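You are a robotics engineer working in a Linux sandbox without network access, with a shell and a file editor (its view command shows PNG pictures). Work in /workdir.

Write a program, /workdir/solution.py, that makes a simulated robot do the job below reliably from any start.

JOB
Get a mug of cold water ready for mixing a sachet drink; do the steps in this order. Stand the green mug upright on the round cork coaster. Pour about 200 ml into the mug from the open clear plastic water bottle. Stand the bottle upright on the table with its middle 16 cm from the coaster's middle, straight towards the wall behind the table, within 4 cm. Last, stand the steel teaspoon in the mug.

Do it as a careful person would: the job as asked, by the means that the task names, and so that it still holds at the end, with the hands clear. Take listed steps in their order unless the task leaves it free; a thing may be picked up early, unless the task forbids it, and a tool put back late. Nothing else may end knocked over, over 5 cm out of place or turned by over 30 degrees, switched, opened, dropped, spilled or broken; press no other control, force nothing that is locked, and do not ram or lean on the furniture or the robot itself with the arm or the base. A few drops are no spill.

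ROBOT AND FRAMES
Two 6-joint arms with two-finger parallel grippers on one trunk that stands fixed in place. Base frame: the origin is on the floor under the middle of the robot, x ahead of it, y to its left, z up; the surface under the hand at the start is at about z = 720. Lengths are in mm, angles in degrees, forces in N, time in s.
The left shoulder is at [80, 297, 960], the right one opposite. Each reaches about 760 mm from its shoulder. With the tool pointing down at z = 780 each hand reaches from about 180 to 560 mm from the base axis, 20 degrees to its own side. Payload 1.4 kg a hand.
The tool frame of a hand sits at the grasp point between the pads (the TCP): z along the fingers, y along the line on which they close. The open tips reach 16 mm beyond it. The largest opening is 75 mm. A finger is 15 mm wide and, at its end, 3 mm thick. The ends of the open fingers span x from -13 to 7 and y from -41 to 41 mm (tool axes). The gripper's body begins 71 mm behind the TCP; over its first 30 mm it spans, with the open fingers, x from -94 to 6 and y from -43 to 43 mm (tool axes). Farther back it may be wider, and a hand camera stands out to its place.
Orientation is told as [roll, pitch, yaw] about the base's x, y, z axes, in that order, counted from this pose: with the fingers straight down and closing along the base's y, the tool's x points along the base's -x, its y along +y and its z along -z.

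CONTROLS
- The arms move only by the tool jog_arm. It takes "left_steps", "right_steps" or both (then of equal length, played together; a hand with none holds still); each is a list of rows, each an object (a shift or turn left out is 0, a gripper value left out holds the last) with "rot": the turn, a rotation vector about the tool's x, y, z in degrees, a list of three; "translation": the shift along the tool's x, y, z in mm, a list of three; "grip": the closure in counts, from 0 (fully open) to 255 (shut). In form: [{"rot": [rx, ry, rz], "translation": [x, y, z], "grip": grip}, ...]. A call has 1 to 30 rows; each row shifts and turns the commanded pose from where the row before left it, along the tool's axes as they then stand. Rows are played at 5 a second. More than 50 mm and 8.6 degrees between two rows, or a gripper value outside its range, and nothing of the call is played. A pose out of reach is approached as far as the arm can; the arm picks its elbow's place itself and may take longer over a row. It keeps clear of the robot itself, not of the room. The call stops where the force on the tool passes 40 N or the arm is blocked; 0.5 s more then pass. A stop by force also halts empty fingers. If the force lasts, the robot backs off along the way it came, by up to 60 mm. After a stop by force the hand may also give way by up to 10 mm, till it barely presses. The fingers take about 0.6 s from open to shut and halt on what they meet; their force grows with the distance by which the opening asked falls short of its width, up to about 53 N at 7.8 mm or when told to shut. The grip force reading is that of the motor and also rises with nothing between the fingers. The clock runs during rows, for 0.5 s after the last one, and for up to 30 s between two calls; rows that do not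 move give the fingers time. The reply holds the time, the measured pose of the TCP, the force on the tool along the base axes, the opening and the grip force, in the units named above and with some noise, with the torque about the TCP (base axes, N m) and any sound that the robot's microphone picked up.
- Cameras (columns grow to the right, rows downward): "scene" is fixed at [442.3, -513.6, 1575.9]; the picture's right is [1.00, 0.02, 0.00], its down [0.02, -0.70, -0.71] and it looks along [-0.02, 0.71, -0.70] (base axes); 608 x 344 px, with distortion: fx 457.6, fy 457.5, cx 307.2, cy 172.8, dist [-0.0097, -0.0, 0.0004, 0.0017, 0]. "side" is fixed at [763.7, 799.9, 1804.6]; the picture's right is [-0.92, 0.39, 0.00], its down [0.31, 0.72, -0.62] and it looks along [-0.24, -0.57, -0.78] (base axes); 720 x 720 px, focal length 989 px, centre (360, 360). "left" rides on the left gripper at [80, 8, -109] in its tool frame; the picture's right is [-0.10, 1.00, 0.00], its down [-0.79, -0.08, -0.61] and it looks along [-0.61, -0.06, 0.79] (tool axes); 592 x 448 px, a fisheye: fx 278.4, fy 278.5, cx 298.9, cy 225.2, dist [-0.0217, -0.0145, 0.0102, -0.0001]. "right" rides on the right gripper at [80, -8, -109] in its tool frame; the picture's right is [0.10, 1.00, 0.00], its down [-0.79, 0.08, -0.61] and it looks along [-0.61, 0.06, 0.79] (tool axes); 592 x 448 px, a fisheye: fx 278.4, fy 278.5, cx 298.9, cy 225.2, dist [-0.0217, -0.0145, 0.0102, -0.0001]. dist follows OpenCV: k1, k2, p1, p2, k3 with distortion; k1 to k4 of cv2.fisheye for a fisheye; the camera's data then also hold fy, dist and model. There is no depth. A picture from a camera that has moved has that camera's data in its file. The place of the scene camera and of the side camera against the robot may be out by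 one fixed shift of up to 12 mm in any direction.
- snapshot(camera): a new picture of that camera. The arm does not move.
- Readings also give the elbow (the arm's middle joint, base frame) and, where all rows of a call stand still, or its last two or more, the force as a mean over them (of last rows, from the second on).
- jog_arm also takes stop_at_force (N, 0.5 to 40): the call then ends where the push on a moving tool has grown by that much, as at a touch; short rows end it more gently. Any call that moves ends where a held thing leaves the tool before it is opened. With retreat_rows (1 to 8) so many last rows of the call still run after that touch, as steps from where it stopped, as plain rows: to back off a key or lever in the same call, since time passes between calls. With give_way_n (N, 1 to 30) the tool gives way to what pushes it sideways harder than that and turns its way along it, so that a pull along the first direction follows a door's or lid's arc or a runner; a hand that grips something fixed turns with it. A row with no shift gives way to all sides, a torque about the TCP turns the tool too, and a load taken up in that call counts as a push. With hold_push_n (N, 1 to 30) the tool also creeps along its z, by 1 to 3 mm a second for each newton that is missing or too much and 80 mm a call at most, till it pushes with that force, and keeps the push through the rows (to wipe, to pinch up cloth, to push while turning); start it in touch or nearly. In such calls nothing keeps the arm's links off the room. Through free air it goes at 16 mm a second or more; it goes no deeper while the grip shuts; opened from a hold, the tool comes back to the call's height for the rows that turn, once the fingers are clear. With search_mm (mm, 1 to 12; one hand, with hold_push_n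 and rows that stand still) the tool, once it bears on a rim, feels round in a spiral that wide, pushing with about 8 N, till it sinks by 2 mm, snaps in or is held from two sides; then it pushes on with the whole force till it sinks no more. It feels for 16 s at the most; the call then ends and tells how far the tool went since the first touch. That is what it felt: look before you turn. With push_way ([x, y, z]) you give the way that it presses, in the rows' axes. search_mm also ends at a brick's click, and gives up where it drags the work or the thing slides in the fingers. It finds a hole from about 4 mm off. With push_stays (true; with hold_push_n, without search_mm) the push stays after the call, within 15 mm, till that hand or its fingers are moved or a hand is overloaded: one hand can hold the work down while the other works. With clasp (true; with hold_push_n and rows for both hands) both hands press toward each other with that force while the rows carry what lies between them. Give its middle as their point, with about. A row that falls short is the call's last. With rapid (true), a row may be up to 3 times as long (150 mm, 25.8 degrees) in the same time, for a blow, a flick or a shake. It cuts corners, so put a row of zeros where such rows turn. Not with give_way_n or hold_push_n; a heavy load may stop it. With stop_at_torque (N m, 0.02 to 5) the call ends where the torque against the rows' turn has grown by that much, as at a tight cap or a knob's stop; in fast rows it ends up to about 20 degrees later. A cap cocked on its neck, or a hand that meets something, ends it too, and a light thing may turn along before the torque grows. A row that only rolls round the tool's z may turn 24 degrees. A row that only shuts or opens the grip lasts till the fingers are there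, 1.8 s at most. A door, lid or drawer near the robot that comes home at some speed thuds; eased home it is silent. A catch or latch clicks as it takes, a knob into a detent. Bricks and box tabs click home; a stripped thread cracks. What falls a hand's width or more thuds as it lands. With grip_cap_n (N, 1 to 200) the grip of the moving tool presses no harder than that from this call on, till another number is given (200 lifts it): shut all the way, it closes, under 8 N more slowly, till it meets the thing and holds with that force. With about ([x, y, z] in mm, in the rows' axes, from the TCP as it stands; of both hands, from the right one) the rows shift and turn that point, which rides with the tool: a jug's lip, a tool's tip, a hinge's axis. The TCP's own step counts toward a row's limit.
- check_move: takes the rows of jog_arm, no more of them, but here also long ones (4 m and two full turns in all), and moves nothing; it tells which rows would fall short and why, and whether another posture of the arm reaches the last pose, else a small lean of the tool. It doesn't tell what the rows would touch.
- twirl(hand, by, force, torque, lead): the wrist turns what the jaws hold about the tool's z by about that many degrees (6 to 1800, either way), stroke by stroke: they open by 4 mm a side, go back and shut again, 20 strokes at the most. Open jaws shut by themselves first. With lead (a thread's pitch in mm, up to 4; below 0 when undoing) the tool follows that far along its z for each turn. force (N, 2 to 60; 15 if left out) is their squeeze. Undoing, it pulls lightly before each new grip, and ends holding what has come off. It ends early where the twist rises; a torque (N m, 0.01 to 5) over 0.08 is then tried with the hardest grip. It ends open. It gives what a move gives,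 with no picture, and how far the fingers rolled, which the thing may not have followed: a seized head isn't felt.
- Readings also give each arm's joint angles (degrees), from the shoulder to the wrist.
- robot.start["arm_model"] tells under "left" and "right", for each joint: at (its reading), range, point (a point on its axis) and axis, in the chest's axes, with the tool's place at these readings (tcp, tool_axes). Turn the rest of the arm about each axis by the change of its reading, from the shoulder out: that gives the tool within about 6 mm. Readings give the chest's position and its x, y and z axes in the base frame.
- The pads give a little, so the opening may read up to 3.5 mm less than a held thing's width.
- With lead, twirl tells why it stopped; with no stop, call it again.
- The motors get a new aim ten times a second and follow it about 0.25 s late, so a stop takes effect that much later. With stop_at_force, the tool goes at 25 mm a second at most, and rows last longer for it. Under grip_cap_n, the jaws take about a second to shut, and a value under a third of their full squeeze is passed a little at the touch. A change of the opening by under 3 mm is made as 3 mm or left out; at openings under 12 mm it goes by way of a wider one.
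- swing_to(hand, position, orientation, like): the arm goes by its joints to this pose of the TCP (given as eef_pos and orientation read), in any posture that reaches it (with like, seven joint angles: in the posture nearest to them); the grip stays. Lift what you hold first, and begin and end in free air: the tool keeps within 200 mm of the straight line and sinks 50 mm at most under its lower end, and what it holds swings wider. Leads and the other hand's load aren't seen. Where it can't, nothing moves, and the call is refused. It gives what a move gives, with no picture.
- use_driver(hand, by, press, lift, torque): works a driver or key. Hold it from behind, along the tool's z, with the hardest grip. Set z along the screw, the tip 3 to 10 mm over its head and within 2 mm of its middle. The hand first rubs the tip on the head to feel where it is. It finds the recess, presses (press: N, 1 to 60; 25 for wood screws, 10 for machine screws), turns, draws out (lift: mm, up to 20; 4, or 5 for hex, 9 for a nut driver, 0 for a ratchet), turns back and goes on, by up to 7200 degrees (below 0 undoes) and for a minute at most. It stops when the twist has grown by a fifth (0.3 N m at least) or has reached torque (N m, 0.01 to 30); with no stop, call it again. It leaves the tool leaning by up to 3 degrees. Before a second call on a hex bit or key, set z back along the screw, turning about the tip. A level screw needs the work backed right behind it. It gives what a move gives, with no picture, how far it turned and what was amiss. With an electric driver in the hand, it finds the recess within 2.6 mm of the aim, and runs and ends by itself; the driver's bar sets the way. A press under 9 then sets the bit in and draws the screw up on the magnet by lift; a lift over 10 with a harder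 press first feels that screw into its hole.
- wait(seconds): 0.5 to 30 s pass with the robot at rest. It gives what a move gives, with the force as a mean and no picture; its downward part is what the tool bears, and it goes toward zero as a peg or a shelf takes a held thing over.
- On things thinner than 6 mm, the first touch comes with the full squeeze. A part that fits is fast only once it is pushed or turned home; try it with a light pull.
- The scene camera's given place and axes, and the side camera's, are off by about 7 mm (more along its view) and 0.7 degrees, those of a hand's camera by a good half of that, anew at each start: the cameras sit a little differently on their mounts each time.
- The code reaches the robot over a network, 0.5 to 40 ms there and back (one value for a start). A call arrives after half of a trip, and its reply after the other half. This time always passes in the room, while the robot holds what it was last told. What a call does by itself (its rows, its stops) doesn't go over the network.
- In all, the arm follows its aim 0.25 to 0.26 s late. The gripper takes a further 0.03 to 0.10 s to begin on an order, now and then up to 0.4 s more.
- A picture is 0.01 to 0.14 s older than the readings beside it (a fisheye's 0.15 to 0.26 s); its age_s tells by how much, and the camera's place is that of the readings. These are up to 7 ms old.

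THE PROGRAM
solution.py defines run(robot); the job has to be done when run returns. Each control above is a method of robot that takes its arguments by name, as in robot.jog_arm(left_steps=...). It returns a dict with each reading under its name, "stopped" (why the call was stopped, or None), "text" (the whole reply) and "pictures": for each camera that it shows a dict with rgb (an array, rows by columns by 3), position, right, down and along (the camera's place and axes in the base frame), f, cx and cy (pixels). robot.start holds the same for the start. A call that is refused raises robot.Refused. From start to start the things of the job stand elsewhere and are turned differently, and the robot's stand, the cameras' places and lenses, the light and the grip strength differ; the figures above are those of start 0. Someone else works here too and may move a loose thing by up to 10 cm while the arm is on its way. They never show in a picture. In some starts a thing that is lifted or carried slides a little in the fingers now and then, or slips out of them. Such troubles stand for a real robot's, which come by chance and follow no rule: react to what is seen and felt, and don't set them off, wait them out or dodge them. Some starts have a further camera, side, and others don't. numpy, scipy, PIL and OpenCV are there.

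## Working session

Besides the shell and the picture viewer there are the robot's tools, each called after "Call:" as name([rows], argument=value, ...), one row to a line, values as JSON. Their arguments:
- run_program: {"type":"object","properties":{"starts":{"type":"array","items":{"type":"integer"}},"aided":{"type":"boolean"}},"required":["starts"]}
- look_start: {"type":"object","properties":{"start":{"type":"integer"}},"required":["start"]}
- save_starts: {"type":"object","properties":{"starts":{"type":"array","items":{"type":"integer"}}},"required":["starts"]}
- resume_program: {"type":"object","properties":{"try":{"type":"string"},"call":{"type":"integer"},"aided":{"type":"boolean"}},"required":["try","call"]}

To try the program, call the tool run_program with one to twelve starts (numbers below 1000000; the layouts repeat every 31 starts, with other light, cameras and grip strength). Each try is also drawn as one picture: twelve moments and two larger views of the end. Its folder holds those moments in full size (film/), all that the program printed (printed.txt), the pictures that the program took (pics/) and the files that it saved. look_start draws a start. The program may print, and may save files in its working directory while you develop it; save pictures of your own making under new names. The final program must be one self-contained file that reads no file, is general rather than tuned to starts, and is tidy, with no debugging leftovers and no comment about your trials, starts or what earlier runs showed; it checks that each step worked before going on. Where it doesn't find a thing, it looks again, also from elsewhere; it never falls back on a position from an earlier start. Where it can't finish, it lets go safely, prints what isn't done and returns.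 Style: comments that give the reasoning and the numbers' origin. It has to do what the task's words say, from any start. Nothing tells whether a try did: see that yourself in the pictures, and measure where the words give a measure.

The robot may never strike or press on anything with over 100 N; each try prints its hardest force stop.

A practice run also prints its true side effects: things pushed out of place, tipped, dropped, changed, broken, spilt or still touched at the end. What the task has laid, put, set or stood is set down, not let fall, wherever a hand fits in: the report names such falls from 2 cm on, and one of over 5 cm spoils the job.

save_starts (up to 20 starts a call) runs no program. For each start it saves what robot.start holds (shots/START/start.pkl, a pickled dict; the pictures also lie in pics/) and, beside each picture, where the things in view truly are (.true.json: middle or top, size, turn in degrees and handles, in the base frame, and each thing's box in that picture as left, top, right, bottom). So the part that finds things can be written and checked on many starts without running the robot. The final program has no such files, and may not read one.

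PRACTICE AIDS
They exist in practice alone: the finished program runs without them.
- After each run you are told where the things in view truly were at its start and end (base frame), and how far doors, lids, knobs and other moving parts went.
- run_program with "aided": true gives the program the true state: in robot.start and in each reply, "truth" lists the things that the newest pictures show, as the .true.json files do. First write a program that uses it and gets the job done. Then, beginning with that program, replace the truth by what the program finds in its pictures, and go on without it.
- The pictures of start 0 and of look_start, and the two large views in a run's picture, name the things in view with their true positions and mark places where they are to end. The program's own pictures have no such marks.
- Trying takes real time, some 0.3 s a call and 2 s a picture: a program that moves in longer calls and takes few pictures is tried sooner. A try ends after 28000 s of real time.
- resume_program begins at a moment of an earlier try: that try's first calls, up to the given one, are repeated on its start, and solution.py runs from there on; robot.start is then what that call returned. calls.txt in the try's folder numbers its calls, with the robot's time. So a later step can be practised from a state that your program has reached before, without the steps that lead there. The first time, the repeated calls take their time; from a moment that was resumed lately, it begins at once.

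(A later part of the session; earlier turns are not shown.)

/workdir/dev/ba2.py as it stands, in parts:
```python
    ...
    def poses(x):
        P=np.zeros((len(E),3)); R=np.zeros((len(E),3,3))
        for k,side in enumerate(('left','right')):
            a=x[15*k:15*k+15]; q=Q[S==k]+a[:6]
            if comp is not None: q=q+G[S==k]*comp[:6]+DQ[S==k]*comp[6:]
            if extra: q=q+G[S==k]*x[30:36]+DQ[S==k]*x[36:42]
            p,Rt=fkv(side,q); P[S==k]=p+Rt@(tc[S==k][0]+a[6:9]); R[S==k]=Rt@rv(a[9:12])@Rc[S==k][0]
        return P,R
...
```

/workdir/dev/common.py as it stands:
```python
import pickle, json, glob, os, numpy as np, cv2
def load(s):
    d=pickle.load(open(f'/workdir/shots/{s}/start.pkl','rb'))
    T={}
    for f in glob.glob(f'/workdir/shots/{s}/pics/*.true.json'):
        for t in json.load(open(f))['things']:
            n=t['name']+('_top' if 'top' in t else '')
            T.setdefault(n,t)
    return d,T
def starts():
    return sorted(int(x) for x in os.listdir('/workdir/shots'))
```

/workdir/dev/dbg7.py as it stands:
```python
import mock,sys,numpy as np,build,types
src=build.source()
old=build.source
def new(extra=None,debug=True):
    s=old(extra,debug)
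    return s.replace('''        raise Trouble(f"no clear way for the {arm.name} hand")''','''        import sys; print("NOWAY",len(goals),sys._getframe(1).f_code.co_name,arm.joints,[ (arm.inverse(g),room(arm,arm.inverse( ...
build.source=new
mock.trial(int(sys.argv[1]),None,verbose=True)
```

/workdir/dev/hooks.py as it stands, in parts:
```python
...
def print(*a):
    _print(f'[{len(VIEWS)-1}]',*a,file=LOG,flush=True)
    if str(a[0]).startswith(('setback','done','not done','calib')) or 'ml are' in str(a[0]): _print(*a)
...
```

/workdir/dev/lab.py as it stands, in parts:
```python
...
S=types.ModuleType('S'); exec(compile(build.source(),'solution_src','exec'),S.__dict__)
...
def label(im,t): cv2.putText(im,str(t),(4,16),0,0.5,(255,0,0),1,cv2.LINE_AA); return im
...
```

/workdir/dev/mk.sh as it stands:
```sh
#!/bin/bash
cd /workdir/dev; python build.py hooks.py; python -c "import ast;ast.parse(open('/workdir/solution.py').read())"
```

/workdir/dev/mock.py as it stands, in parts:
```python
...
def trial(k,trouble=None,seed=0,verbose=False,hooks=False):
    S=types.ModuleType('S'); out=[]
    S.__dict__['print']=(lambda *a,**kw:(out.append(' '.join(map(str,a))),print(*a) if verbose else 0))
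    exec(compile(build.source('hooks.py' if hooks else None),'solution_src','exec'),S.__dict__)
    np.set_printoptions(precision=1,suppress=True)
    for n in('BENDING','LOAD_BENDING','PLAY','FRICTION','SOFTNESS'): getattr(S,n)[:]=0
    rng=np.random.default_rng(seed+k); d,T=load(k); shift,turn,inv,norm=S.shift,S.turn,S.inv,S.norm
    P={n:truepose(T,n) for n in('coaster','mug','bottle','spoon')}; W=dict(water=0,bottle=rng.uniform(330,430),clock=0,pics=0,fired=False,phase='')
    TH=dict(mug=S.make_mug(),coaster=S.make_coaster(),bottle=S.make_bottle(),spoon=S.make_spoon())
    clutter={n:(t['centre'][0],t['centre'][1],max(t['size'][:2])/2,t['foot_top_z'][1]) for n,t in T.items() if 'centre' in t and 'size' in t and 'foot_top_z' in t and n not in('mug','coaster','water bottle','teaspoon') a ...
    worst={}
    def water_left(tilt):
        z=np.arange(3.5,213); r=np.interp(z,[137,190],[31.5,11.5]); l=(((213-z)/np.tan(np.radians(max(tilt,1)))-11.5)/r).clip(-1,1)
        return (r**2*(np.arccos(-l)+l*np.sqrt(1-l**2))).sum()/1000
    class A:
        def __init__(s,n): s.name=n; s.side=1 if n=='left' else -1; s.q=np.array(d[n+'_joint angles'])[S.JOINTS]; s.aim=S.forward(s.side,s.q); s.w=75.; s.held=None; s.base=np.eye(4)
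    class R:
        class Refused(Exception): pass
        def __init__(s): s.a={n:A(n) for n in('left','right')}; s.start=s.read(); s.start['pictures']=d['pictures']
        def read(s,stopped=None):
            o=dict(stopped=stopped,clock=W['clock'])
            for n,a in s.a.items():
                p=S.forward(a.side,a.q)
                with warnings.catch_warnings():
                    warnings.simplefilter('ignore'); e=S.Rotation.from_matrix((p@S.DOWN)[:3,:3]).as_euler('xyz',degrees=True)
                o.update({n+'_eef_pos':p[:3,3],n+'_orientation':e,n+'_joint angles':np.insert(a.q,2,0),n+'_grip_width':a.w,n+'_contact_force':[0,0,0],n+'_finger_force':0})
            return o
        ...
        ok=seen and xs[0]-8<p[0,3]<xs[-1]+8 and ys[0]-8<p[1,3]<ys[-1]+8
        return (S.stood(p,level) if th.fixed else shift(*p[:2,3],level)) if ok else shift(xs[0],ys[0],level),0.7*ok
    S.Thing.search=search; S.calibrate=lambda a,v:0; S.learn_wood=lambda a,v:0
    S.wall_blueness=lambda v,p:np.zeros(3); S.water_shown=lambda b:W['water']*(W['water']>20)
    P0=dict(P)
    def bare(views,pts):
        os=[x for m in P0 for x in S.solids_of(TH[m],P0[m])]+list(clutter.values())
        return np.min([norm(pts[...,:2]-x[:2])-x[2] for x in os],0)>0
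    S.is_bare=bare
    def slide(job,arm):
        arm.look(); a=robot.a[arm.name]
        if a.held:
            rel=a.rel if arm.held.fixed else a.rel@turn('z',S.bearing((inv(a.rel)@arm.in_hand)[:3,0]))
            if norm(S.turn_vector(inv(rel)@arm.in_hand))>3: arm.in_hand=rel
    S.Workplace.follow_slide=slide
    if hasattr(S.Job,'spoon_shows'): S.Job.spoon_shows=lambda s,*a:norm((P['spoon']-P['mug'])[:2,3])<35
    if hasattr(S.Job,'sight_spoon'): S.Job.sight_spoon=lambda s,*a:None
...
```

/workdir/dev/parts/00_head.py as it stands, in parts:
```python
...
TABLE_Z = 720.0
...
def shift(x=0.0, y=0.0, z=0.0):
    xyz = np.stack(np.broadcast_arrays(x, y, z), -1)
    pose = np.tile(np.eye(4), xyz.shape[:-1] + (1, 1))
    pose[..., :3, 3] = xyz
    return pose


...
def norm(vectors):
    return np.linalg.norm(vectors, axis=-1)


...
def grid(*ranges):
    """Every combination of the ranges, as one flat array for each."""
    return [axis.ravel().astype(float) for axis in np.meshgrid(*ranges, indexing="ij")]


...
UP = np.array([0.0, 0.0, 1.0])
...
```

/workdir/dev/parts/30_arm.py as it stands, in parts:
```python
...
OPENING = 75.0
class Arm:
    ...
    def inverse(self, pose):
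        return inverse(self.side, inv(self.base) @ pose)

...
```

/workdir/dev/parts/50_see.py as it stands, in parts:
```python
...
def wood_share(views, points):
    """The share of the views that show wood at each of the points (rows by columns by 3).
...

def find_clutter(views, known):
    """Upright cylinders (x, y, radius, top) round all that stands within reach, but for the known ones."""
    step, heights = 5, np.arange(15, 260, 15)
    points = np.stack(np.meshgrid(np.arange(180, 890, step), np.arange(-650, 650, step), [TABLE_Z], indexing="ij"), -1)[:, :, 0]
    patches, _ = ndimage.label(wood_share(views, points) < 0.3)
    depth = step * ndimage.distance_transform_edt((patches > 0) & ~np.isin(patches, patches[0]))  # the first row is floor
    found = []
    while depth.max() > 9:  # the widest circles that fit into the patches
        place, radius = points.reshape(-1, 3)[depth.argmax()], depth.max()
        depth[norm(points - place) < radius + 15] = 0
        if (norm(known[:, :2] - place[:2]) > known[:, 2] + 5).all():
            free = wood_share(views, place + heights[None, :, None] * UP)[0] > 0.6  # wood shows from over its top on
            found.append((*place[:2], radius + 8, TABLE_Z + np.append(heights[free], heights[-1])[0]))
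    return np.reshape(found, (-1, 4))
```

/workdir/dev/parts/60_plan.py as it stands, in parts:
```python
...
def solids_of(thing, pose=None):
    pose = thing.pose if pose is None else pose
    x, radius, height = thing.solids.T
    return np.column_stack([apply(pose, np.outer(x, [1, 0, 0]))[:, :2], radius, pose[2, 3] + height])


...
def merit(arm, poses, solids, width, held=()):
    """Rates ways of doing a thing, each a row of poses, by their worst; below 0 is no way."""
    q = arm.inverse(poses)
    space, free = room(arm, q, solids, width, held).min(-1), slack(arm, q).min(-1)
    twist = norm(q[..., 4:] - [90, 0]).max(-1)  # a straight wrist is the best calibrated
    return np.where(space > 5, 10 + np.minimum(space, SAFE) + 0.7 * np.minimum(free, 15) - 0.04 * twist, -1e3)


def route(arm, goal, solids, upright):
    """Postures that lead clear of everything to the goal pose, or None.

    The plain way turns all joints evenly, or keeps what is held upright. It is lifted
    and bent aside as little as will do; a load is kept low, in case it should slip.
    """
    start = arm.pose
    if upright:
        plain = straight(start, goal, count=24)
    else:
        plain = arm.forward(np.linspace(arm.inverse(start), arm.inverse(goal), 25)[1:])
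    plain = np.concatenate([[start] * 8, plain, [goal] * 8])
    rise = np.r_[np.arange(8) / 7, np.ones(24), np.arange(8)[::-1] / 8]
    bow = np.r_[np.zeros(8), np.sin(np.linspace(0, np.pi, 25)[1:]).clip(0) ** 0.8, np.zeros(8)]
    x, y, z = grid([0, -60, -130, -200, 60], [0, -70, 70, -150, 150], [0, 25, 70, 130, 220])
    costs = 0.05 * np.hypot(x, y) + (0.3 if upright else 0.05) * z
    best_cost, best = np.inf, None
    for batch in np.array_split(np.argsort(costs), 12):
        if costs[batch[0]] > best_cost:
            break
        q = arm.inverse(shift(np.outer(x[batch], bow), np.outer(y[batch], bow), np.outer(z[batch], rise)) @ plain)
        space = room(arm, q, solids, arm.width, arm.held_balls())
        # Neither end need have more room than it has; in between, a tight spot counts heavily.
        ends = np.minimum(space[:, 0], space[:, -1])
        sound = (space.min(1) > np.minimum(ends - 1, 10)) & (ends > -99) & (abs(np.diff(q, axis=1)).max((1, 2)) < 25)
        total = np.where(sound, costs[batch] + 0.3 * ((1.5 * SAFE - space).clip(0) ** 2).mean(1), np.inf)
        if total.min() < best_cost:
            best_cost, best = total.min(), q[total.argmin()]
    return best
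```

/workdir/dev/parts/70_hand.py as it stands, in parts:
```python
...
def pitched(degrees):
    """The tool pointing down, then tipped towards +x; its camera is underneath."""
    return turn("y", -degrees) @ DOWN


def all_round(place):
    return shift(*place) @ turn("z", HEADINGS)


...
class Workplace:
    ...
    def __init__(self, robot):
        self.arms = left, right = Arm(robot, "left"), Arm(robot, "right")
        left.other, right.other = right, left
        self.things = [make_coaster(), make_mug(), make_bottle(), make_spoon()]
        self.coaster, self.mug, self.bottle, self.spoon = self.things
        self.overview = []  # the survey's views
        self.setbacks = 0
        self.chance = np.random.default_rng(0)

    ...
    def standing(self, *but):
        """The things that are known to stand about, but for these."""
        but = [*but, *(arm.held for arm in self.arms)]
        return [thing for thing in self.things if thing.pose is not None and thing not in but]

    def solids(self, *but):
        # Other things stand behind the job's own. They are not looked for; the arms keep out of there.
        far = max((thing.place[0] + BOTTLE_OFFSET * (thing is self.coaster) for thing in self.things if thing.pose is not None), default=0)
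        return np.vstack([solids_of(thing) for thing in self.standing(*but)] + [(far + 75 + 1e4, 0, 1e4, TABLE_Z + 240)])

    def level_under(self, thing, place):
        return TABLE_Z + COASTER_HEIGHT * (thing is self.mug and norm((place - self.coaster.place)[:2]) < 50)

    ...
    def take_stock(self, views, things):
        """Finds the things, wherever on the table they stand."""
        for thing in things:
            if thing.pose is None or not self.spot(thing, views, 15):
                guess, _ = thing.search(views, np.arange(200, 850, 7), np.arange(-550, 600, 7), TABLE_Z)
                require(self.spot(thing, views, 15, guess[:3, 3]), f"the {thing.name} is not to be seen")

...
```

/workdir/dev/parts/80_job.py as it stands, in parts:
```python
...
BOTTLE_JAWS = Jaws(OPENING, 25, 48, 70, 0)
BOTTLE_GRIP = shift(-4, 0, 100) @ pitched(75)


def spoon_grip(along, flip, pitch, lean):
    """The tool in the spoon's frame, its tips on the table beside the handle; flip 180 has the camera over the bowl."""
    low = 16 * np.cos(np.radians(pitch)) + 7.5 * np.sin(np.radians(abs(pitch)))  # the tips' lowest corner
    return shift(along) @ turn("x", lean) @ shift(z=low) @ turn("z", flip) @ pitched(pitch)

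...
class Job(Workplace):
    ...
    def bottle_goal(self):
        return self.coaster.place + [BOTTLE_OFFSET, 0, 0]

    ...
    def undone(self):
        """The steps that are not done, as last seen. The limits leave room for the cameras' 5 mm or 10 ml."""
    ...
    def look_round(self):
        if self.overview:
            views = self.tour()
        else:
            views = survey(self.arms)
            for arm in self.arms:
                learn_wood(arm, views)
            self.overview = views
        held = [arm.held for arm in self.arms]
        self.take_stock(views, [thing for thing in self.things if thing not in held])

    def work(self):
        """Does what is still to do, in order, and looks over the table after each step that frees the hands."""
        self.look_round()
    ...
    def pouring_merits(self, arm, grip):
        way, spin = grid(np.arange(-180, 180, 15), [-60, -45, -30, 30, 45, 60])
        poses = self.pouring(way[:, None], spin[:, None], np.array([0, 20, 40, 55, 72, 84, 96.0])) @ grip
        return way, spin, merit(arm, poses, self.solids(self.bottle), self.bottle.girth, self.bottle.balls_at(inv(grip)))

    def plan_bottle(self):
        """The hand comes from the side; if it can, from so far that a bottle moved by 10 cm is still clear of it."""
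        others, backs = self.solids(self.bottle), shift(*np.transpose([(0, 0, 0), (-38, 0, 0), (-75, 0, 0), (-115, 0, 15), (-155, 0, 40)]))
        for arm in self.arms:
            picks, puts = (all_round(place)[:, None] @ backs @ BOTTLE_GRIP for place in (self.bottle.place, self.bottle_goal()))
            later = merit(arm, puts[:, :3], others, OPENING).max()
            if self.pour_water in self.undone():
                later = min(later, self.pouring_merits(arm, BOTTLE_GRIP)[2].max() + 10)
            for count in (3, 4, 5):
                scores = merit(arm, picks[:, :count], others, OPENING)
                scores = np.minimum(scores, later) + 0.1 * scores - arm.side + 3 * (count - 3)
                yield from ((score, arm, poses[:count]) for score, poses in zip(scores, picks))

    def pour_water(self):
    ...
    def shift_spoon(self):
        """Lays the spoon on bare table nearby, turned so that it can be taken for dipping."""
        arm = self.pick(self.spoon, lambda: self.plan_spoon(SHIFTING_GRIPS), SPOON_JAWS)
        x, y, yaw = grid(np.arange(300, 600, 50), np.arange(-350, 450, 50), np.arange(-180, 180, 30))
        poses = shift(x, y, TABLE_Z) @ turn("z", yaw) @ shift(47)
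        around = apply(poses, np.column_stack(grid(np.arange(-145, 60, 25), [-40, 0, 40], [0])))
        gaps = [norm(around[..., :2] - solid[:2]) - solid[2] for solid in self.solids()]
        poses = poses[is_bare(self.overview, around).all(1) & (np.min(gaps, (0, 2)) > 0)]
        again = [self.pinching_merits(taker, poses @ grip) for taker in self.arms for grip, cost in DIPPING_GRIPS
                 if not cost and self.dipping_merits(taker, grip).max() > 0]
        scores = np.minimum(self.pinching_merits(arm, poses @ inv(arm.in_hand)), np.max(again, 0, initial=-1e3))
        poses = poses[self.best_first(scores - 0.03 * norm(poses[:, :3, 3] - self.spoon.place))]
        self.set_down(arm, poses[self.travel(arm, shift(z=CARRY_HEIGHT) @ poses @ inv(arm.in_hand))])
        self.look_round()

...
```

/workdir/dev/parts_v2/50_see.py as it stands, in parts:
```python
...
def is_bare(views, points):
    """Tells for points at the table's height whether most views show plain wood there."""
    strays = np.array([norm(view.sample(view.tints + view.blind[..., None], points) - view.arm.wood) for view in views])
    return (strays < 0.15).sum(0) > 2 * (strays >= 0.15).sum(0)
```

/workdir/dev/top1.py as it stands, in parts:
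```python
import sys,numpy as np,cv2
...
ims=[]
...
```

View /workdir/dev/o.png

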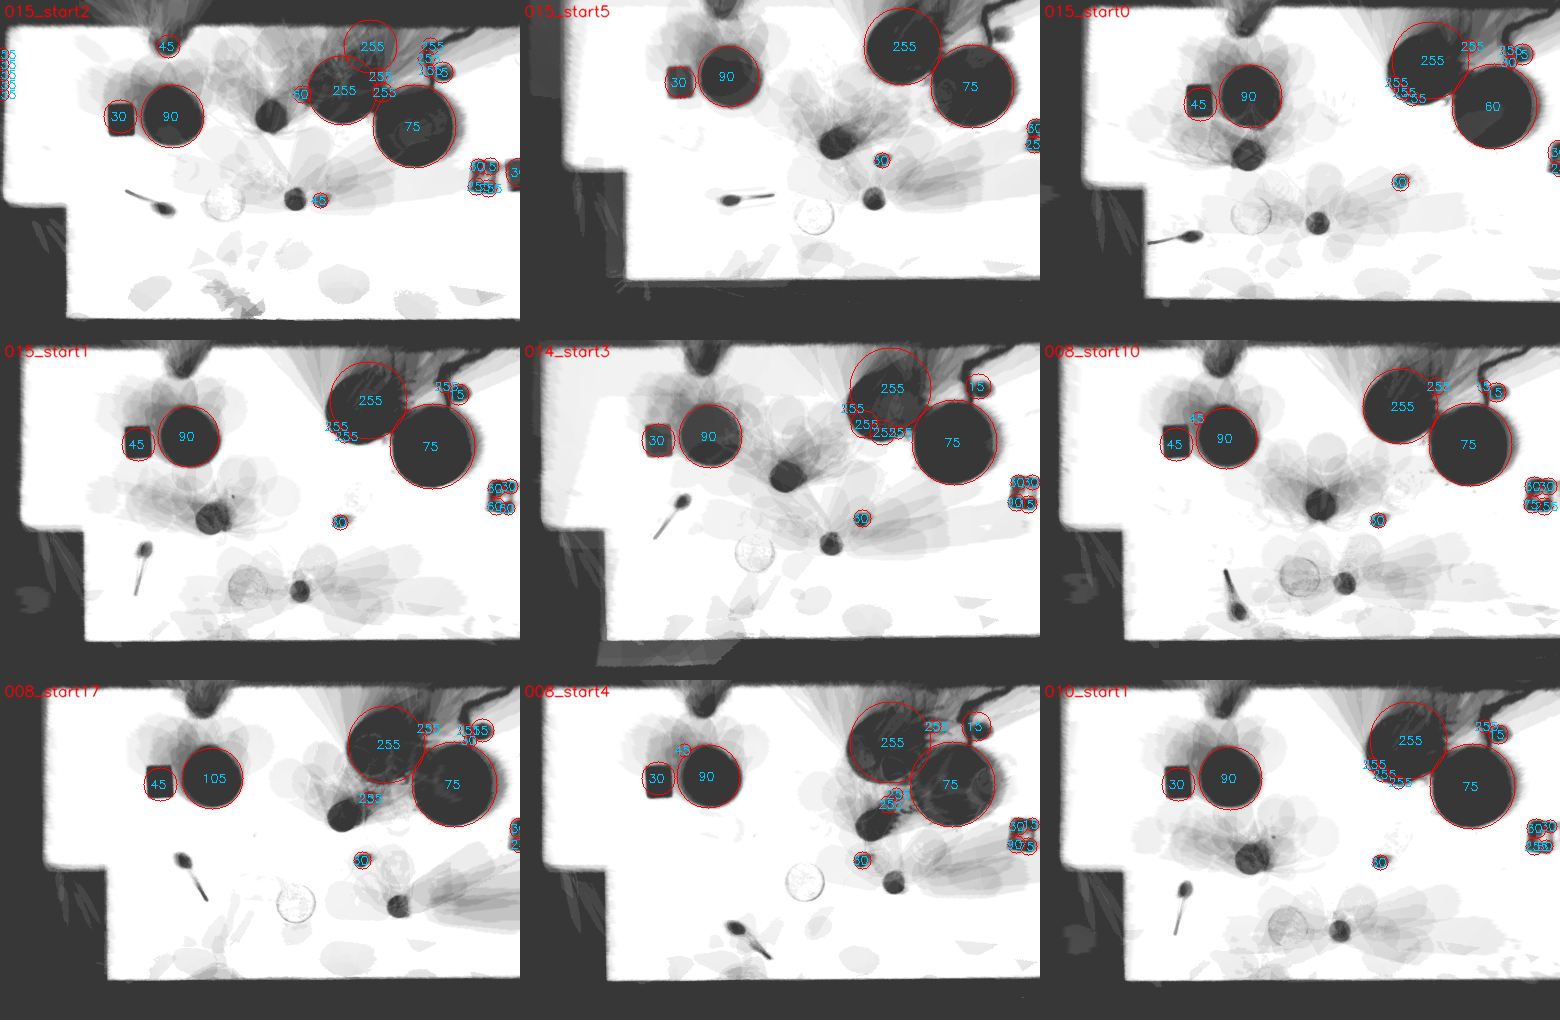

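```bash
cd /workdir/dev && python - <<'E'
s=open('parts/50_see.py').read()
i=s.index('def find_clutter')
s=s[:i]+'''def find_clutter(views, known):
    """Upright cylinders (x, y, radius, top) round all that stands within reach, but for the known ones."""
    step = 5
    points = np.stack(np.meshgrid(np.arange(180, 890, step), np.arange(-600, 600, step), [TABLE_Z], indexing="ij"), -1)[:, :, 0]
    patches, _ = ndimage.label(wood_share(views, points) < 0.2)
    depth = step * ndimage.distance_transform_edt((patches > 0) & ~np.isin(patches, patches[0]))  # the first row is floor
    found = []
    while depth.max() > 9:  # the widest circle that fits into what is left of the patches
        place, radius = points.reshape(-1, 3)[depth.argmax()], depth.max()
        depth[norm(points - place) < radius + 15] = 0
        if (norm(known[:, :2] - place[:2]) > known[:, 2] + 5).all():
            # It ends where wood shows behind it, or else is taken as half again as tall as it is wide.
            heights = np.linspace(0, 3 * radius, 16)
            free = wood_share(views, place + heights[None, :, None] * UP)[0] > 0.5
            found.append((*place[:2], radius + 8, TABLE_Z + heights[free].min(initial=3 * radius)))
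    return np.reshape(found, (-1, 4))

'''
open('parts/50_see.py','w').write(s)

s=open('parts/70_hand.py').read()
a=s.index("        # Other things stand behind"); b=s.index("    def level_under")
s=s[:a]+'''        return np.vstack([self.clutter] + [solids_of(thing) for thing in self.standing(*but)])

'''+s[b:]
s=s.replace('''        self.overview = []  # the survey's views
''','''        self.overview = []  # the survey's views
        self.clutter = np.zeros((0, 4))
''')
open('parts/70_hand.py','w').write(s)

s=open('parts/80_job.py').read()
s=s.replace('''        self.take_stock(views, [thing for thing in self.things if thing not in held])
''','''        self.take_stock(views, [thing for thing in self.things if thing not in held])
        if not len(self.clutter):
            self.clutter = find_clutter(self.overview, self.solids())
''')
s=s.replace("is_bare(self.overview, around).all(1)","(wood_share(self.overview, around) > 0.6).all(1)")
s=s.replace('''        """The hand comes from the side; if it can, from so far that a bottle moved by 10 cm is still clear of it."""
        others, backs = self.solids(self.bottle), shift(*np.transpose([(0, 0, 0), (-38, 0, 0), (-75, 0, 0), (-115, 0, 15), (-155, 0, 40)]))
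        for arm in self.arms:
            picks, puts = (all_round(place)[:, None] @ backs @ BOTTLE_GRIP for place in (self.bottle.place, self.bottle_goal()))
            later = merit(arm, puts[:, :3], others, OPENING).max()
            if self.pour_water in self.undone():
                later = min(later, self.pouring_merits(arm, BOTTLE_GRIP)[2].max() + 10)
            for count in (3, 4, 5):
                scores = merit(arm, picks[:, :count], others, OPENING)
                scores = np.minimum(scores, later) + 0.1 * scores - arm.side + 3 * (count - 3)
                yield from ((score, arm, poses[:count]) for score, poses in zip(scores, picks))
''','''        others = self.solids(self.bottle)
        for arm in self.arms:
            pouring = self.pouring_merits(arm, BOTTLE_GRIP)[2].max() + 10 if self.pour_water in self.undone() else np.inf
            for stations, bonus in BOTTLE_APPROACHES:
                picks, puts = (all_round(place)[:, None] @ stations for place in (self.bottle.place, self.bottle_goal()))
                later = min(pouring, merit(arm, puts[:, :3], others, OPENING).max())
                scores = merit(arm, picks, others, OPENING)
                scores = np.minimum(scores, later) + 0.1 * scores + bonus
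                yield from ((score, arm, poses) for score, poses in zip(scores, picks))
''')
s=s.replace('''BOTTLE_GRIP = shift(-4, 0, 100) @ pitched(75)
''','''BOTTLE_GRIP = shift(-4, 0, 100) @ pitched(75)
# The hand comes from the side, best from so far that a bottle moved by 10 cm is still clear
# of it. Where there is no room for that, it comes steeply down past the bottle's shoulder.
BOTTLE_APPROACHES = [(shift(-np.array(backs), 0, ups) @ BOTTLE_GRIP, bonus) for backs, ups, bonus in [
    ([0, 38, 75, 115, 155], [0, 0, 0, 15, 40], 6), ([0, 38, 75, 115], [0, 0, 0, 15], 3),
    ([0, 38, 75], [0, 0, 0], 0), ([0, 28, 55], [0, 25, 55], -3)]]
''')
open('parts/80_job.py','w').write(s)

s=open('mock.py').read()
a=s.index("    clutter={n:"); b=s.index("    worst={}")
s=s[:a]+'''    lid=np.array(T['lid']['centre'][:2]) if 'lid' in T else np.array(T['kettle base']['centre'][:2])+[-180,230]; kb=lid+[180,-230]
    clutter=dict(lid=(*lid,16,733),base=(*kb,94,745),kettle=(*(kb+[100,182]),83,937),saucer=(*(kb+[28,607]),75,790))
    seen=np.array([(*lid,23,750),(*kb,108,785),(*(kb+[105,172]),92,975),(*(kb+[25,607]),80,810),(*(kb+[10,735]),43,755)],float)
    S.find_clutter=lambda *a:seen
'''+s[b:]
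s=s.replace("S.is_bare=bare","S.wood_share=bare").replace("        return np.min([norm(pts[...,:2]-x[:2])-x[2] for x in os],0)>0","        return (np.min([norm(pts[...,:2]-x[:2])-x[2] for x in os],0)>0)&(pts[...,0]>kb[0]-455)&((pts[...,1]<kb[1]+850)|(pts[...,0]>kb[0]-170))")
open('mock.py','w').write(s)
E
python top4.py 015_start2 015_start5 015_start0 015_start1 014_start3 008_start10 008_start17 008_start4 010_start1
export OMP_NUM_THREADS=1 OPENBLAS_NUM_THREADS=1 && (python mock.py "range(0,16)" None > m1.txt 2>&1 & python mock.py "range(16,31)" None > m2.txt 2>&1; wait); cat m1.txt m2.txt
```

```text
015_start2 0.9 [(680, -385, 103, 76), (710, 220, 77, 97), (775, -250, 68, 181), (765, -175, 59, 154), (850, -260, 46, 114), (710, 350, 41, 26), (885, 230, 28, 28), (875, -310, 28, 60), (820, -455, 26, 14), (830, -160, 23, 47), (530, -570, 23, 45), (705, -210, 23, 45), (540, -540, 19, 11), (580, -580, 19, 24), (585, -545, 19, 17), (765, -105, 19, 24), (880, -420, 19, 15), (840, -420, 18, 30)]
015_start5 0.3 [(785, -480, 104, 57), (885, -305, 97, 268), (810, 130, 77, 83), (785, 250, 38, 30), (600, -255, 19, 20)]
015_start0 0.4 [(730, -485, 103, 57), (840, -315, 95, 262), (760, 125, 80, 86), (750, 250, 38, 30), (865, -550, 26, 14), (885, -410, 23, 47), (545, -250, 22, 25), (880, -520, 18, 14)]
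015_start1 0.5 [(735, -430, 106, 78), (850, -270, 98, 270), (755, 180, 78, 98), (740, 305, 43, 35), (865, -495, 26, 14), (585, -600, 23, 15), (545, -200, 22, 25), (625, -585, 22, 25), (760, -215, 22, 42), (780, -190, 22, 42), (805, -175, 18, 30), (885, -460, 18, 30)]
014_start3 0.4 [(745, -435, 104, 76), (855, -270, 98, 271), (760, 175, 79, 85), (755, 305, 39, 25), (885, -495, 33, 10), (595, -600, 23, 18), (645, -600, 23, 15), (550, -205, 22, 28)]
008_start10 0.5 [(735, -420, 103, 76), (835, -250, 93, 256), (755, 185, 78, 98), (740, 310, 43, 35), (635, -585, 23, 22), (870, -490, 23, 12), (585, -600, 23, 18), (550, -195, 22, 22), (880, -340, 18, 30)]
008_start17 0.4 [(740, -480, 105, 77), (845, -315, 97, 268), (760, 125, 78, 98), (740, 250, 43, 35), (875, -555, 28, 12), (550, -255, 22, 22), (855, -525, 18, 22), (880, -515, 18, 16)]
008_start4 0.5 [(845, -270, 99, 275), (755, -445, 89, 65), (755, 175, 78, 98), (755, 305, 39, 25), (665, -410, 34, 75), (690, -370, 33, 75), (735, -350, 33, 75), (875, -500, 30, 13), (660, -465, 23, 47), (590, -600, 23, 21), (550, -205, 22, 25), (625, -590, 19, 31), (655, -285, 18, 30), (700, -275, 18, 20)]
010_start1 0.4 [(735, -430, 104, 77), (850, -270, 98, 270), (755, 175, 78, 84), (745, 305, 41, 26), (865, -495, 26, 14), (625, -585, 23, 24), (545, -200, 22, 22), (585, -590, 22, 16), (760, -215, 22, 42), (780, -190, 22, 42), (885, -460, 19, 33)]
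0 ok  (0, 203, 0, 2) t 337 pics 86 cpu 7  {} []
1 ok  (0, 200, 0, 2) t 335 pics 86 cpu 6  {} []
2 ok  (0, 194, 0, 2) t 340 pics 86 cpu 6  {'mug:bottle': 8, 'mug:kettle': 9} []
Traceback (most recent call last):
  File "/workdir/dev/mock.py", line 111, in <module>
    for k in eval(sys.argv[1]): trial(k,eval(sys.argv[2]) if len(sys.argv)>2 else None,verbose='-v' in sys.argv,hooks='-h' in sys.argv)
                                ~~~~~^^^^^^^^^^^^^^^^^^^^^^^^^^^^^^^^^^^^^^^^^^^^^^^^^^^^^^^^^^^^^^^^^^^^^^^^^^^^^^^^^^^^^^^^^^^^^^^^^^
  File "/workdir/dev/mock.py", line 15, in trial
    lid=np.array(T['lid']['centre'][:2]) if 'lid' in T else np.array(T['kettle base']['centre'][:2])+[-180,230]; kb=lid+[180,-230]
                                                                     ~^^^^^^^^^^^^^^^
KeyError: 'kettle base'
16 ok  (0, 201, 0, 2) t 387 pics 94 cpu 8  {} []
17 ok  (0, 195, 0, 2) t 343 pics 84 cpu 6  {} []
Traceback (most recent call last):
  File "/workdir/dev/mock.py", line 111, in <module>
    for k in eval(sys.argv[1]): trial(k,eval(sys.argv[2]) if len(sys.argv)>2 else None,verbose='-v' in sys.argv,hooks='-h' in sys.argv)
                                ~~~~~^^^^^^^^^^^^^^^^^^^^^^^^^^^^^^^^^^^^^^^^^^^^^^^^^^^^^^^^^^^^^^^^^^^^^^^^^^^^^^^^^^^^^^^^^^^^^^^^^^
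  File "/workdir/dev/mock.py", line 15, in trial
    lid=np.array(T['lid']['centre'][:2]) if 'lid' in T else np.array(T['kettle base']['centre'][:2])+[-180,230]; kb=lid+[180,-230]
                                                                     ~^^^^^^^^^^^^^^^
KeyError: 'kettle base'
```

```bash
cd /workdir/dev && sed -i 's/wood_share(views, points) < 0.2)/wood_share(views, points) < 0.33)/' parts/50_see.py && python - <<'E'
from common import load
for k in range(31):
    d,T=load(k)
    if 'lid' not in T: print(k,list(T), load(k+31)[1].keys() if k<9 else '')
s=open('mock.py').read()
s=s.replace("np.array(T['kettle base']['centre'][:2])+[-180,230]","np.array(T['kettle base']['centre'][:2])+[-180,230] if 'kettle base' in T else np.array([550,-200.])")
open('mock.py','w').write(s)
E
python top4.py 015_start2 008_start17 008_start4
export OMP_NUM_THREADS=1 OPENBLAS_NUM_THREADS=1 && (python mock.py "range(0,16)" None > m1.txt 2>&1 & python mock.py "range(16,31)" None > m2.txt 2>&1; wait); cat m1.txt m2.txt
```

```text
3 ['mug', 'coaster_top', 'water bottle', 'pale worktable top_top', 'teaspoon', 'coaster'] dict_keys(['mug', 'coaster_top', 'water bottle', 'pale worktable top_top', 'teaspoon', 'coaster', 'lid'])
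13 ['mug', 'coaster_top', 'water bottle', 'pale worktable top_top', 'teaspoon', 'coaster'] 
18 ['mug', 'coaster_top', 'water bottle', 'pale worktable top_top', 'teaspoon', 'coaster', 'drink sachet'] 
24 ['mug', 'coaster_top', 'water bottle', 'pale worktable top_top', 'teaspoon', 'coaster'] 
015_start2 0.9 [(685, -385, 107, 79), (780, -215, 90, 248), (710, 225, 80, 87), (885, -280, 71, 189), (700, 350, 43, 35), (885, 230, 30, 31), (765, -115, 28, 32), (820, -455, 28, 12), (885, -425, 23, 12), (530, -570, 23, 45), (535, -540, 23, 18), (585, -575, 23, 15), (855, -415, 23, 45), (500, -150, 22, 33), (585, -545, 22, 19), (770, 290, 19, 26), (825, -420, 18, 20)]
008_start17 0.4 [(740, -485, 108, 80), (840, -315, 99, 275), (760, 125, 80, 86), (740, 250, 43, 35), (875, -555, 33, 15), (695, -270, 26, 54), (550, -255, 23, 25), (880, -415, 23, 45), (875, -515, 18, 16)]
008_start4 0.4 [(740, -430, 110, 61), (845, -275, 103, 286), (760, 180, 81, 88), (740, 305, 43, 35), (885, -490, 38, 6), (635, -600, 28, 20), (685, -270, 26, 54), (550, -205, 23, 24), (590, -600, 23, 21), (655, -290, 18, 30), (715, -290, 18, 30), (885, -385, 18, 30)]
0 ok  (0, 203, 0, 2) t 337 pics 86 cpu 7  {} []
1 ok  (0, 200, 0, 2) t 335 pics 86 cpu 6  {} []
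2 ok  (0, 194, 0, 2) t 340 pics 86 cpu 7  {'mug:bottle': 8, 'mug:kettle': 9} []
3 ok  (0, 201, 0, 2) t 343 pics 88 cpu 6  {} []
4 ok  (0, 197, 0, 2) t 341 pics 84 cpu 8  {} []
5 ok  (0, 194, 0, 2) t 395 pics 92 cpu 11  {} []
6 ok  (0, 201, 0, 2) t 343 pics 86 cpu 7  {} []
7 BAD (0, 203, 0, 265) t 787 pics 202 cpu 35  {} ['no clear way for the left hand', 'no clear way for the left hand', 'no clear way for the left hand', 'no clear way for the left hand']
8 ok  (0, 196, 0, 2) t 341 pics 84 cpu 8  {} []
9 ok  (0, 195, 0, 2) t 339 pics 83 cpu 10  {} []
10 ok  (0, 197, 0, 2) t 334 pics 84 cpu 9  {'arms': 21} []
11 ok  (0, 202, 0, 2) t 346 pics 88 cpu 9  {} []
12 ok  (0, 194, 0, 2) t 396 pics 94 cpu 10  {'bottle:mug': 9} []
13 ok  (0, 195, 0, 2) t 386 pics 92 cpu 9  {} []
14 ok  (0, 195, 0, 2) t 339 pics 82 cpu 7  {} []
15 ok  (0, 204, 0, 2) t 344 pics 86 cpu 8  {} []
16 ok  (0, 201, 0, 2) t 387 pics 94 cpu 7  {} []
17 ok  (0, 195, 0, 2) t 343 pics 84 cpu 6  {} []
18 ok  (0, 197, 0, 2) t 344 pics 86 cpu 6  {} []
19 ok  (0, 197, 0, 2) t 338 pics 86 cpu 10  {} []
20 ok  (0, 195, 0, 2) t 333 pics 84 cpu 9  {} []
21 ok  (0, 205, 0, 2) t 352 pics 86 cpu 9  {} []
22 ok  (0, 196, 0, 2) t 347 pics 86 cpu 10  {'bottle:mug': 8} []
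23 ok  (0, 204, 0, 2) t 338 pics 86 cpu 6  {'arms': 18} []
24 ok  (0, 196, 0, 2) t 391 pics 94 cpu 7  {} []
25 ok  (0, 203, 0, 2) t 352 pics 88 cpu 6  {} []
26 ok  (0, 200, 0, 2) t 340 pics 86 cpu 6  {} []
27 ok  (0, 204, 0, 2) t 337 pics 84 cpu 7  {'spoon:bottle': 8} []
28 ok  (0, 195, 0, 2) t 383 pics 92 cpu 8  {} []
29 ok  (0, 201, 0, 2) t 350 pics 88 cpu 7  {} []
30 ok  (0, 205, 0, 2) t 347 pics 88 cpu 9  {} []
```

```bash
cd /workdir/dev && python dbg7.py 7 | tail -12; python top1.py "[7,38]"
```

```text
  down [-0.  0. -7.] [0. 0. 0.]
  spot coaster r 6 [0. 0. 0.] 0 0.7
  spot mug r 6 [0. 0. 0.] 7 0.7
  spot bottle r 6 [-0.  0.  0.] 0 0.7
  spot spoon r 6 [0. 0. 0.] 53 0.7
spoon left 34 1 [-10.  70.  50.  47. 102.  42.] [ 0.3  0.  -1. ]
  spot spoon l 1 [0. 0. 0.] 53 0.7
  spot spoon l 1 [0. 0. 0.] 53 0.7
  at grasp [1.2 0.  3.8] [0. 0. 0.]
  closed 6.0 0.0
  in grip [-1.2 -0.  -3.8]
NOWAY 45 shift_spoon [-10.   68.1  49.2  49.3 102.2  41.6] [(array([ 31. ,  61. ,  63.1,  47. , 105.7,  59.8]), array([18.2])), (array([ 31.3,  66.7,  51.5,  62.2, 108. ,  91.3]), array([18.2])), (array([37.8, 53.6, 78.3, 30.3, 92.4,  7.4]), array([18.2]))]
```

```bash
cd /workdir/dev && python - <<'E'
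s=open('parts/60_plan.py').read()
s=s.replace('''    x, y, z = grid([0, -60, -130, -200, 60], [0, -70, 70, -150, 150], [0, 25, 70, 130, 220])
    costs = 0.05 * np.hypot(x, y) + (0.3 if upright else 0.05) * z
''','''    x, y, z, lift = grid([0, -60, -130, -200, 60], [0, -70, 70, -150, 150], [0, 130], [0, 25, 70, 130, 220])
    costs = 0.05 * np.hypot(x, y) + (0.3 if upright else 0.05) * (z + lift)
''')
s=s.replace('''np.array_split(np.argsort(costs), 12)''','''np.array_split(np.argsort(costs), 25)''')
s=s.replace('''        q = arm.inverse(shift(np.outer(x[batch], bow), np.outer(y[batch], bow), np.outer(z[batch], rise)) @ plain)
''','''        bows = shift(*np.multiply.outer([x[batch], y[batch], z[batch]], bow))
        q = arm.inverse(shift(z=np.outer(lift[batch], rise)) @ bows @ plain)
''')
open('parts/60_plan.py','w').write(s)
E
python mock.py "[7,0,13]" None; ./mk.sh
```

```text
7 ok  (0, 203, 0, 2) t 398 pics 92 cpu 14  {} []
0 ok  (0, 203, 0, 2) t 337 pics 86 cpu 10  {} []
13 ok  (0, 195, 0, 2) t 386 pics 92 cpu 8  {} []
```

```bash
cd /workdir/dev && cat > all.sh <<'E'
#!/bin/bash
export OMP_NUM_THREADS=1 OPENBLAS_NUM_THREADS=1
for t in "$@"; do echo "== $t"; python mock.py "range(31)" "$t" 2>&1; done
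E
chmod +x all.sh; cp -r parts parts_v3; nohup ./all.sh "('move','mug','mug')" "('move','coaster','mug')" "('move','bottle','bottle')" "('move','spoon','spoon')" > m3.txt 2>&1 &
```

```text
(no output)
```

Call:
run_program(starts=[0,1,5,2], aided=true)

```text
start 0: the program ran to its end; ended at 1478 s after 1103 calls; force stops 0; side effects: none; picture: runs/016_start0/film.png
truly, at the start (base frame, mm): mug middle [603.0, 147.0, 767.0], turned 125.0 degrees; coaster top [465.0, 122.0, 726.0], turned -90.0 degrees; water bottle middle [446.0, -44.0, 826.0], turned 159.0 degrees; pale worktable top top [628.0, -340.0, 720.0], turned -90.0 degrees; teaspoon middle [403.0, 314.0, 727.0], turned -82.0 degrees; lid middle [550.0, -250.0, 726.0], turned -90.0 degrees; coaster middle [465.0, 122.0, 723.0], turned -90.0 degrees; kettle base middle [730.0, -480.0, 732.0], turned -90.0 degrees; drink sachet middle [604.0, -649.0, 725.0], turned 82.0 degrees; kettle lid middle [830.0, -298.0, 926.0], turned to -0.0 degrees (shut 0.0, open 78.0); electric kettle middle [830.0, -333.0, 829.0], turned -90.0 degrees; kettle switch middle [830.0, -404.0, 937.0], turned to 0.0 degrees (shut 0.0, open 14.0)
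truly, at the end (base frame, mm): mug middle [458.0, 132.0, 773.0], turned 108.0 degrees; coaster top [465.0, 122.0, 726.0], turned -90.0 degrees; water bottle middle [622.0, 123.0, 826.0], turned 143.0 degrees; pale worktable top top [628.0, -340.0, 720.0], turned -90.0 degrees; teaspoon middle [482.0, 119.0, 795.0], turned -178.0 degrees
truly, parts that move: kettle lid turns from 0 (shut) to 78 (open) degrees: -0 at the start, -0 to -0 on the way, -0 at the end; kettle switch turns from 0 (shut) to 14 (open) degrees: 0 at the start, 0 to 0 on the way, 0 at the end
calibrated on 3500 matches, 0.30 px left over
setback: the right arm cannot reach that far
setback: the mug is not where it was
210 ml are in the mug
setback: the bottle is not to be seen
setback: the bottle is not to be seen
setback: the bottle is not to be seen
setback: the bottle is not to be seen
setback: the bottle is not to be seen
setback: the bottle is not to be seen
setback: the bottle is not to be seen
setback: the bottle is not to be seen
not done: the last check

start 1: the program ran to its end; ended at 523 s after 395 calls; force stops 0; side effects: none; picture: runs/016_start1/film.png
truly, at the start (base frame, mm): mug middle [544.0, 112.0, 767.0], turned -131.0 degrees; coaster top [386.0, 32.0, 726.0], turned -90.0 degrees; water bottle middle [377.0, -98.0, 826.0], turned -169.0 degrees; pale worktable top top [628.0, -290.0, 720.0], turned -90.0 degrees; teaspoon middle [434.0, 298.0, 727.0], turned -13.0 degrees; lid middle [550.0, -200.0, 726.0], turned -90.0 degrees; coaster middle [386.0, 32.0, 723.0], turned -90.0 degrees; kettle base middle [730.0, -430.0, 732.0], turned -90.0 degrees; drink sachet middle [604.0, -599.0, 725.0], turned 82.0 degrees; tear strip middle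 [645.0, -605.0, 725.0], turned 82.0 degrees; kettle lid middle [830.0, -248.0, 926.0], turned to -0.0 degrees (shut 0.0, open 78.0); kettle switch middle [830.0, -354.0, 937.0], turned to 0.0 degrees (shut 0.0, open 14.0); electric kettle middle [830.0, -283.0, 829.0], turned -90.0 degrees
truly, at the end (base frame, mm): mug middle [374.0, 19.0, 773.0], turned -138.0 degrees; coaster top [386.0, 32.0, 726.0], turned -90.0 degrees; water bottle middle [548.0, 32.0, 826.0], turned 176.0 degrees; pale worktable top top [628.0, -290.0, 720.0], turned -90.0 degrees; teaspoon middle [378.0, 16.0, 795.0], turned 56.0 degrees
truly, parts that move: kettle lid turns from 0 (shut) to 78 (open) degrees: -0 at the start, -0 to -0 on the way, -0 at the end; kettle switch turns from 0 (shut) to 14 (open) degrees: 0 at the start, 0 to 0 on the way, 0 at the end
calibrated on 3024 matches, 0.30 px left over
202 ml are in the mug
done: the mug is 4 mm off the coaster's middle, the bottle 3 mm off its place

start 5: the program ran to its end; ended at 544 s after 392 calls; force stops 0; side effects: none; picture: runs/016_start5/film.png
truly, at the start (base frame, mm): mug middle [637.0, -152.0, 767.0], turned -102.0 degrees; coaster top [464.0, -83.0, 726.0], turned -90.0 degrees; water bottle middle [504.0, -232.0, 826.0], turned -103.0 degrees; pale worktable top top [677.0, -340.0, 720.0], turned -90.0 degrees; teaspoon middle [506.0, 84.0, 727.0], turned 99.0 degrees; coaster middle [464.0, -83.0, 723.0], turned -90.0 degrees; lid middle [600.0, -250.0, 726.0], turned -90.0 degrees
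truly, at the end (base frame, mm): mug middle [462.0, -99.0, 773.0], turned -88.0 degrees; coaster top [464.0, -83.0, 726.0], turned -90.0 degrees; water bottle middle [508.0, -233.0, 826.0], turned -112.0 degrees; pale worktable top top [677.0, -340.0, 720.0], turned -90.0 degrees; teaspoon middle [506.0, 84.0, 727.0], turned 99.0 degrees
truly, parts that move: kettle switch turns from 0 (shut) to 14 (open) degrees: 0 at the start, 0 to 0 on the way, 0 at the end; kettle lid turns from 0 (shut) to 78 (open) degrees: -0 at the start, -0 to -0 on the way, -0 at the end
calibrated on 3544 matches, 0.37 px left over
setback: the bottle is not where it was
setback: the bottle is not where it was
setback: the waterline is not to be seen
setback: no clear way for the left hand
setback: no clear way for the left hand
setback: no clear way for the left hand
setback: no clear way for the left hand
setback: no clear way for the left hand
setback: no clear way for the left hand
setback: no clear way for the left hand
not done: pour water, stand bottle, stand spoon

start 2: the program ran to its end; ended at 634 s after 480 calls; force stops 0; side effects: none; picture: runs/016_start2/film.png
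truly, at the start (base frame, mm): mug middle [693.0, -19.0, 767.0], turned 175.0 degrees; coaster top [499.0, 93.0, 726.0], turned -90.0 degrees; water bottle middle [504.0, -83.0, 826.0], turned 88.0 degrees; pale worktable top top [578.0, -240.0, 720.0], turned -90.0 degrees; teaspoon middle [497.0, 283.0, 727.0], turned -117.0 degrees; lid middle [500.0, -150.0, 726.0], turned -90.0 degrees; drink sachet middle [554.0, -549.0, 725.0], turned 82.0 degrees; kettle base middle [680.0, -380.0, 732.0], turned -90.0 degrees; tear strip middle [595.0, -555.0, 725.0], turned 82.0 degrees; coaster middle [499.0, 93.0, 723.0], turned -90.0 degrees; kettle switch middle [780.0, -304.0, 937.0], turned to 0.0 degrees (shut 0.0, open 14.0); kettle lid middle [780.0, -198.0, 926.0], turned to -0.0 degrees (shut 0.0, open 78.0); electric kettle middle [780.0, -233.0, 829.0], turned -90.0 degrees; drink sachet middle [559.0, -641.0, 725.0], turned 96.0 degrees; tear strip middle [600.0, -636.0, 725.0], turned 96.0 degrees
truly, at the end (base frame, mm): mug middle [479.0, 93.0, 773.0], turned 169.0 degrees; coaster top [500.0, 93.0, 726.0], turned -90.0 degrees; water bottle middle [656.0, 92.0, 826.0], turned 87.0 degrees; pale worktable top top [578.0, -240.0, 720.0], turned -90.0 degrees; teaspoon middle [517.0, 86.0, 796.0], turned 152.0 degrees
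truly, parts that move: kettle switch turns from 0 (shut) to 14 (open) degrees: 0 at the start, 0 to 0 on the way, 0 at the end; kettle lid turns from 0 (shut) to 78 (open) degrees: -0 at the start, -0 to -0 on the way, -0 at the end
calibrated on 3063 matches, 0.32 px left over
setback: 'place mug' has not worked out
202 ml are in the mug
done: the mug is 4 mm off the coaster's middle, the bottle 4 mm off its place
```

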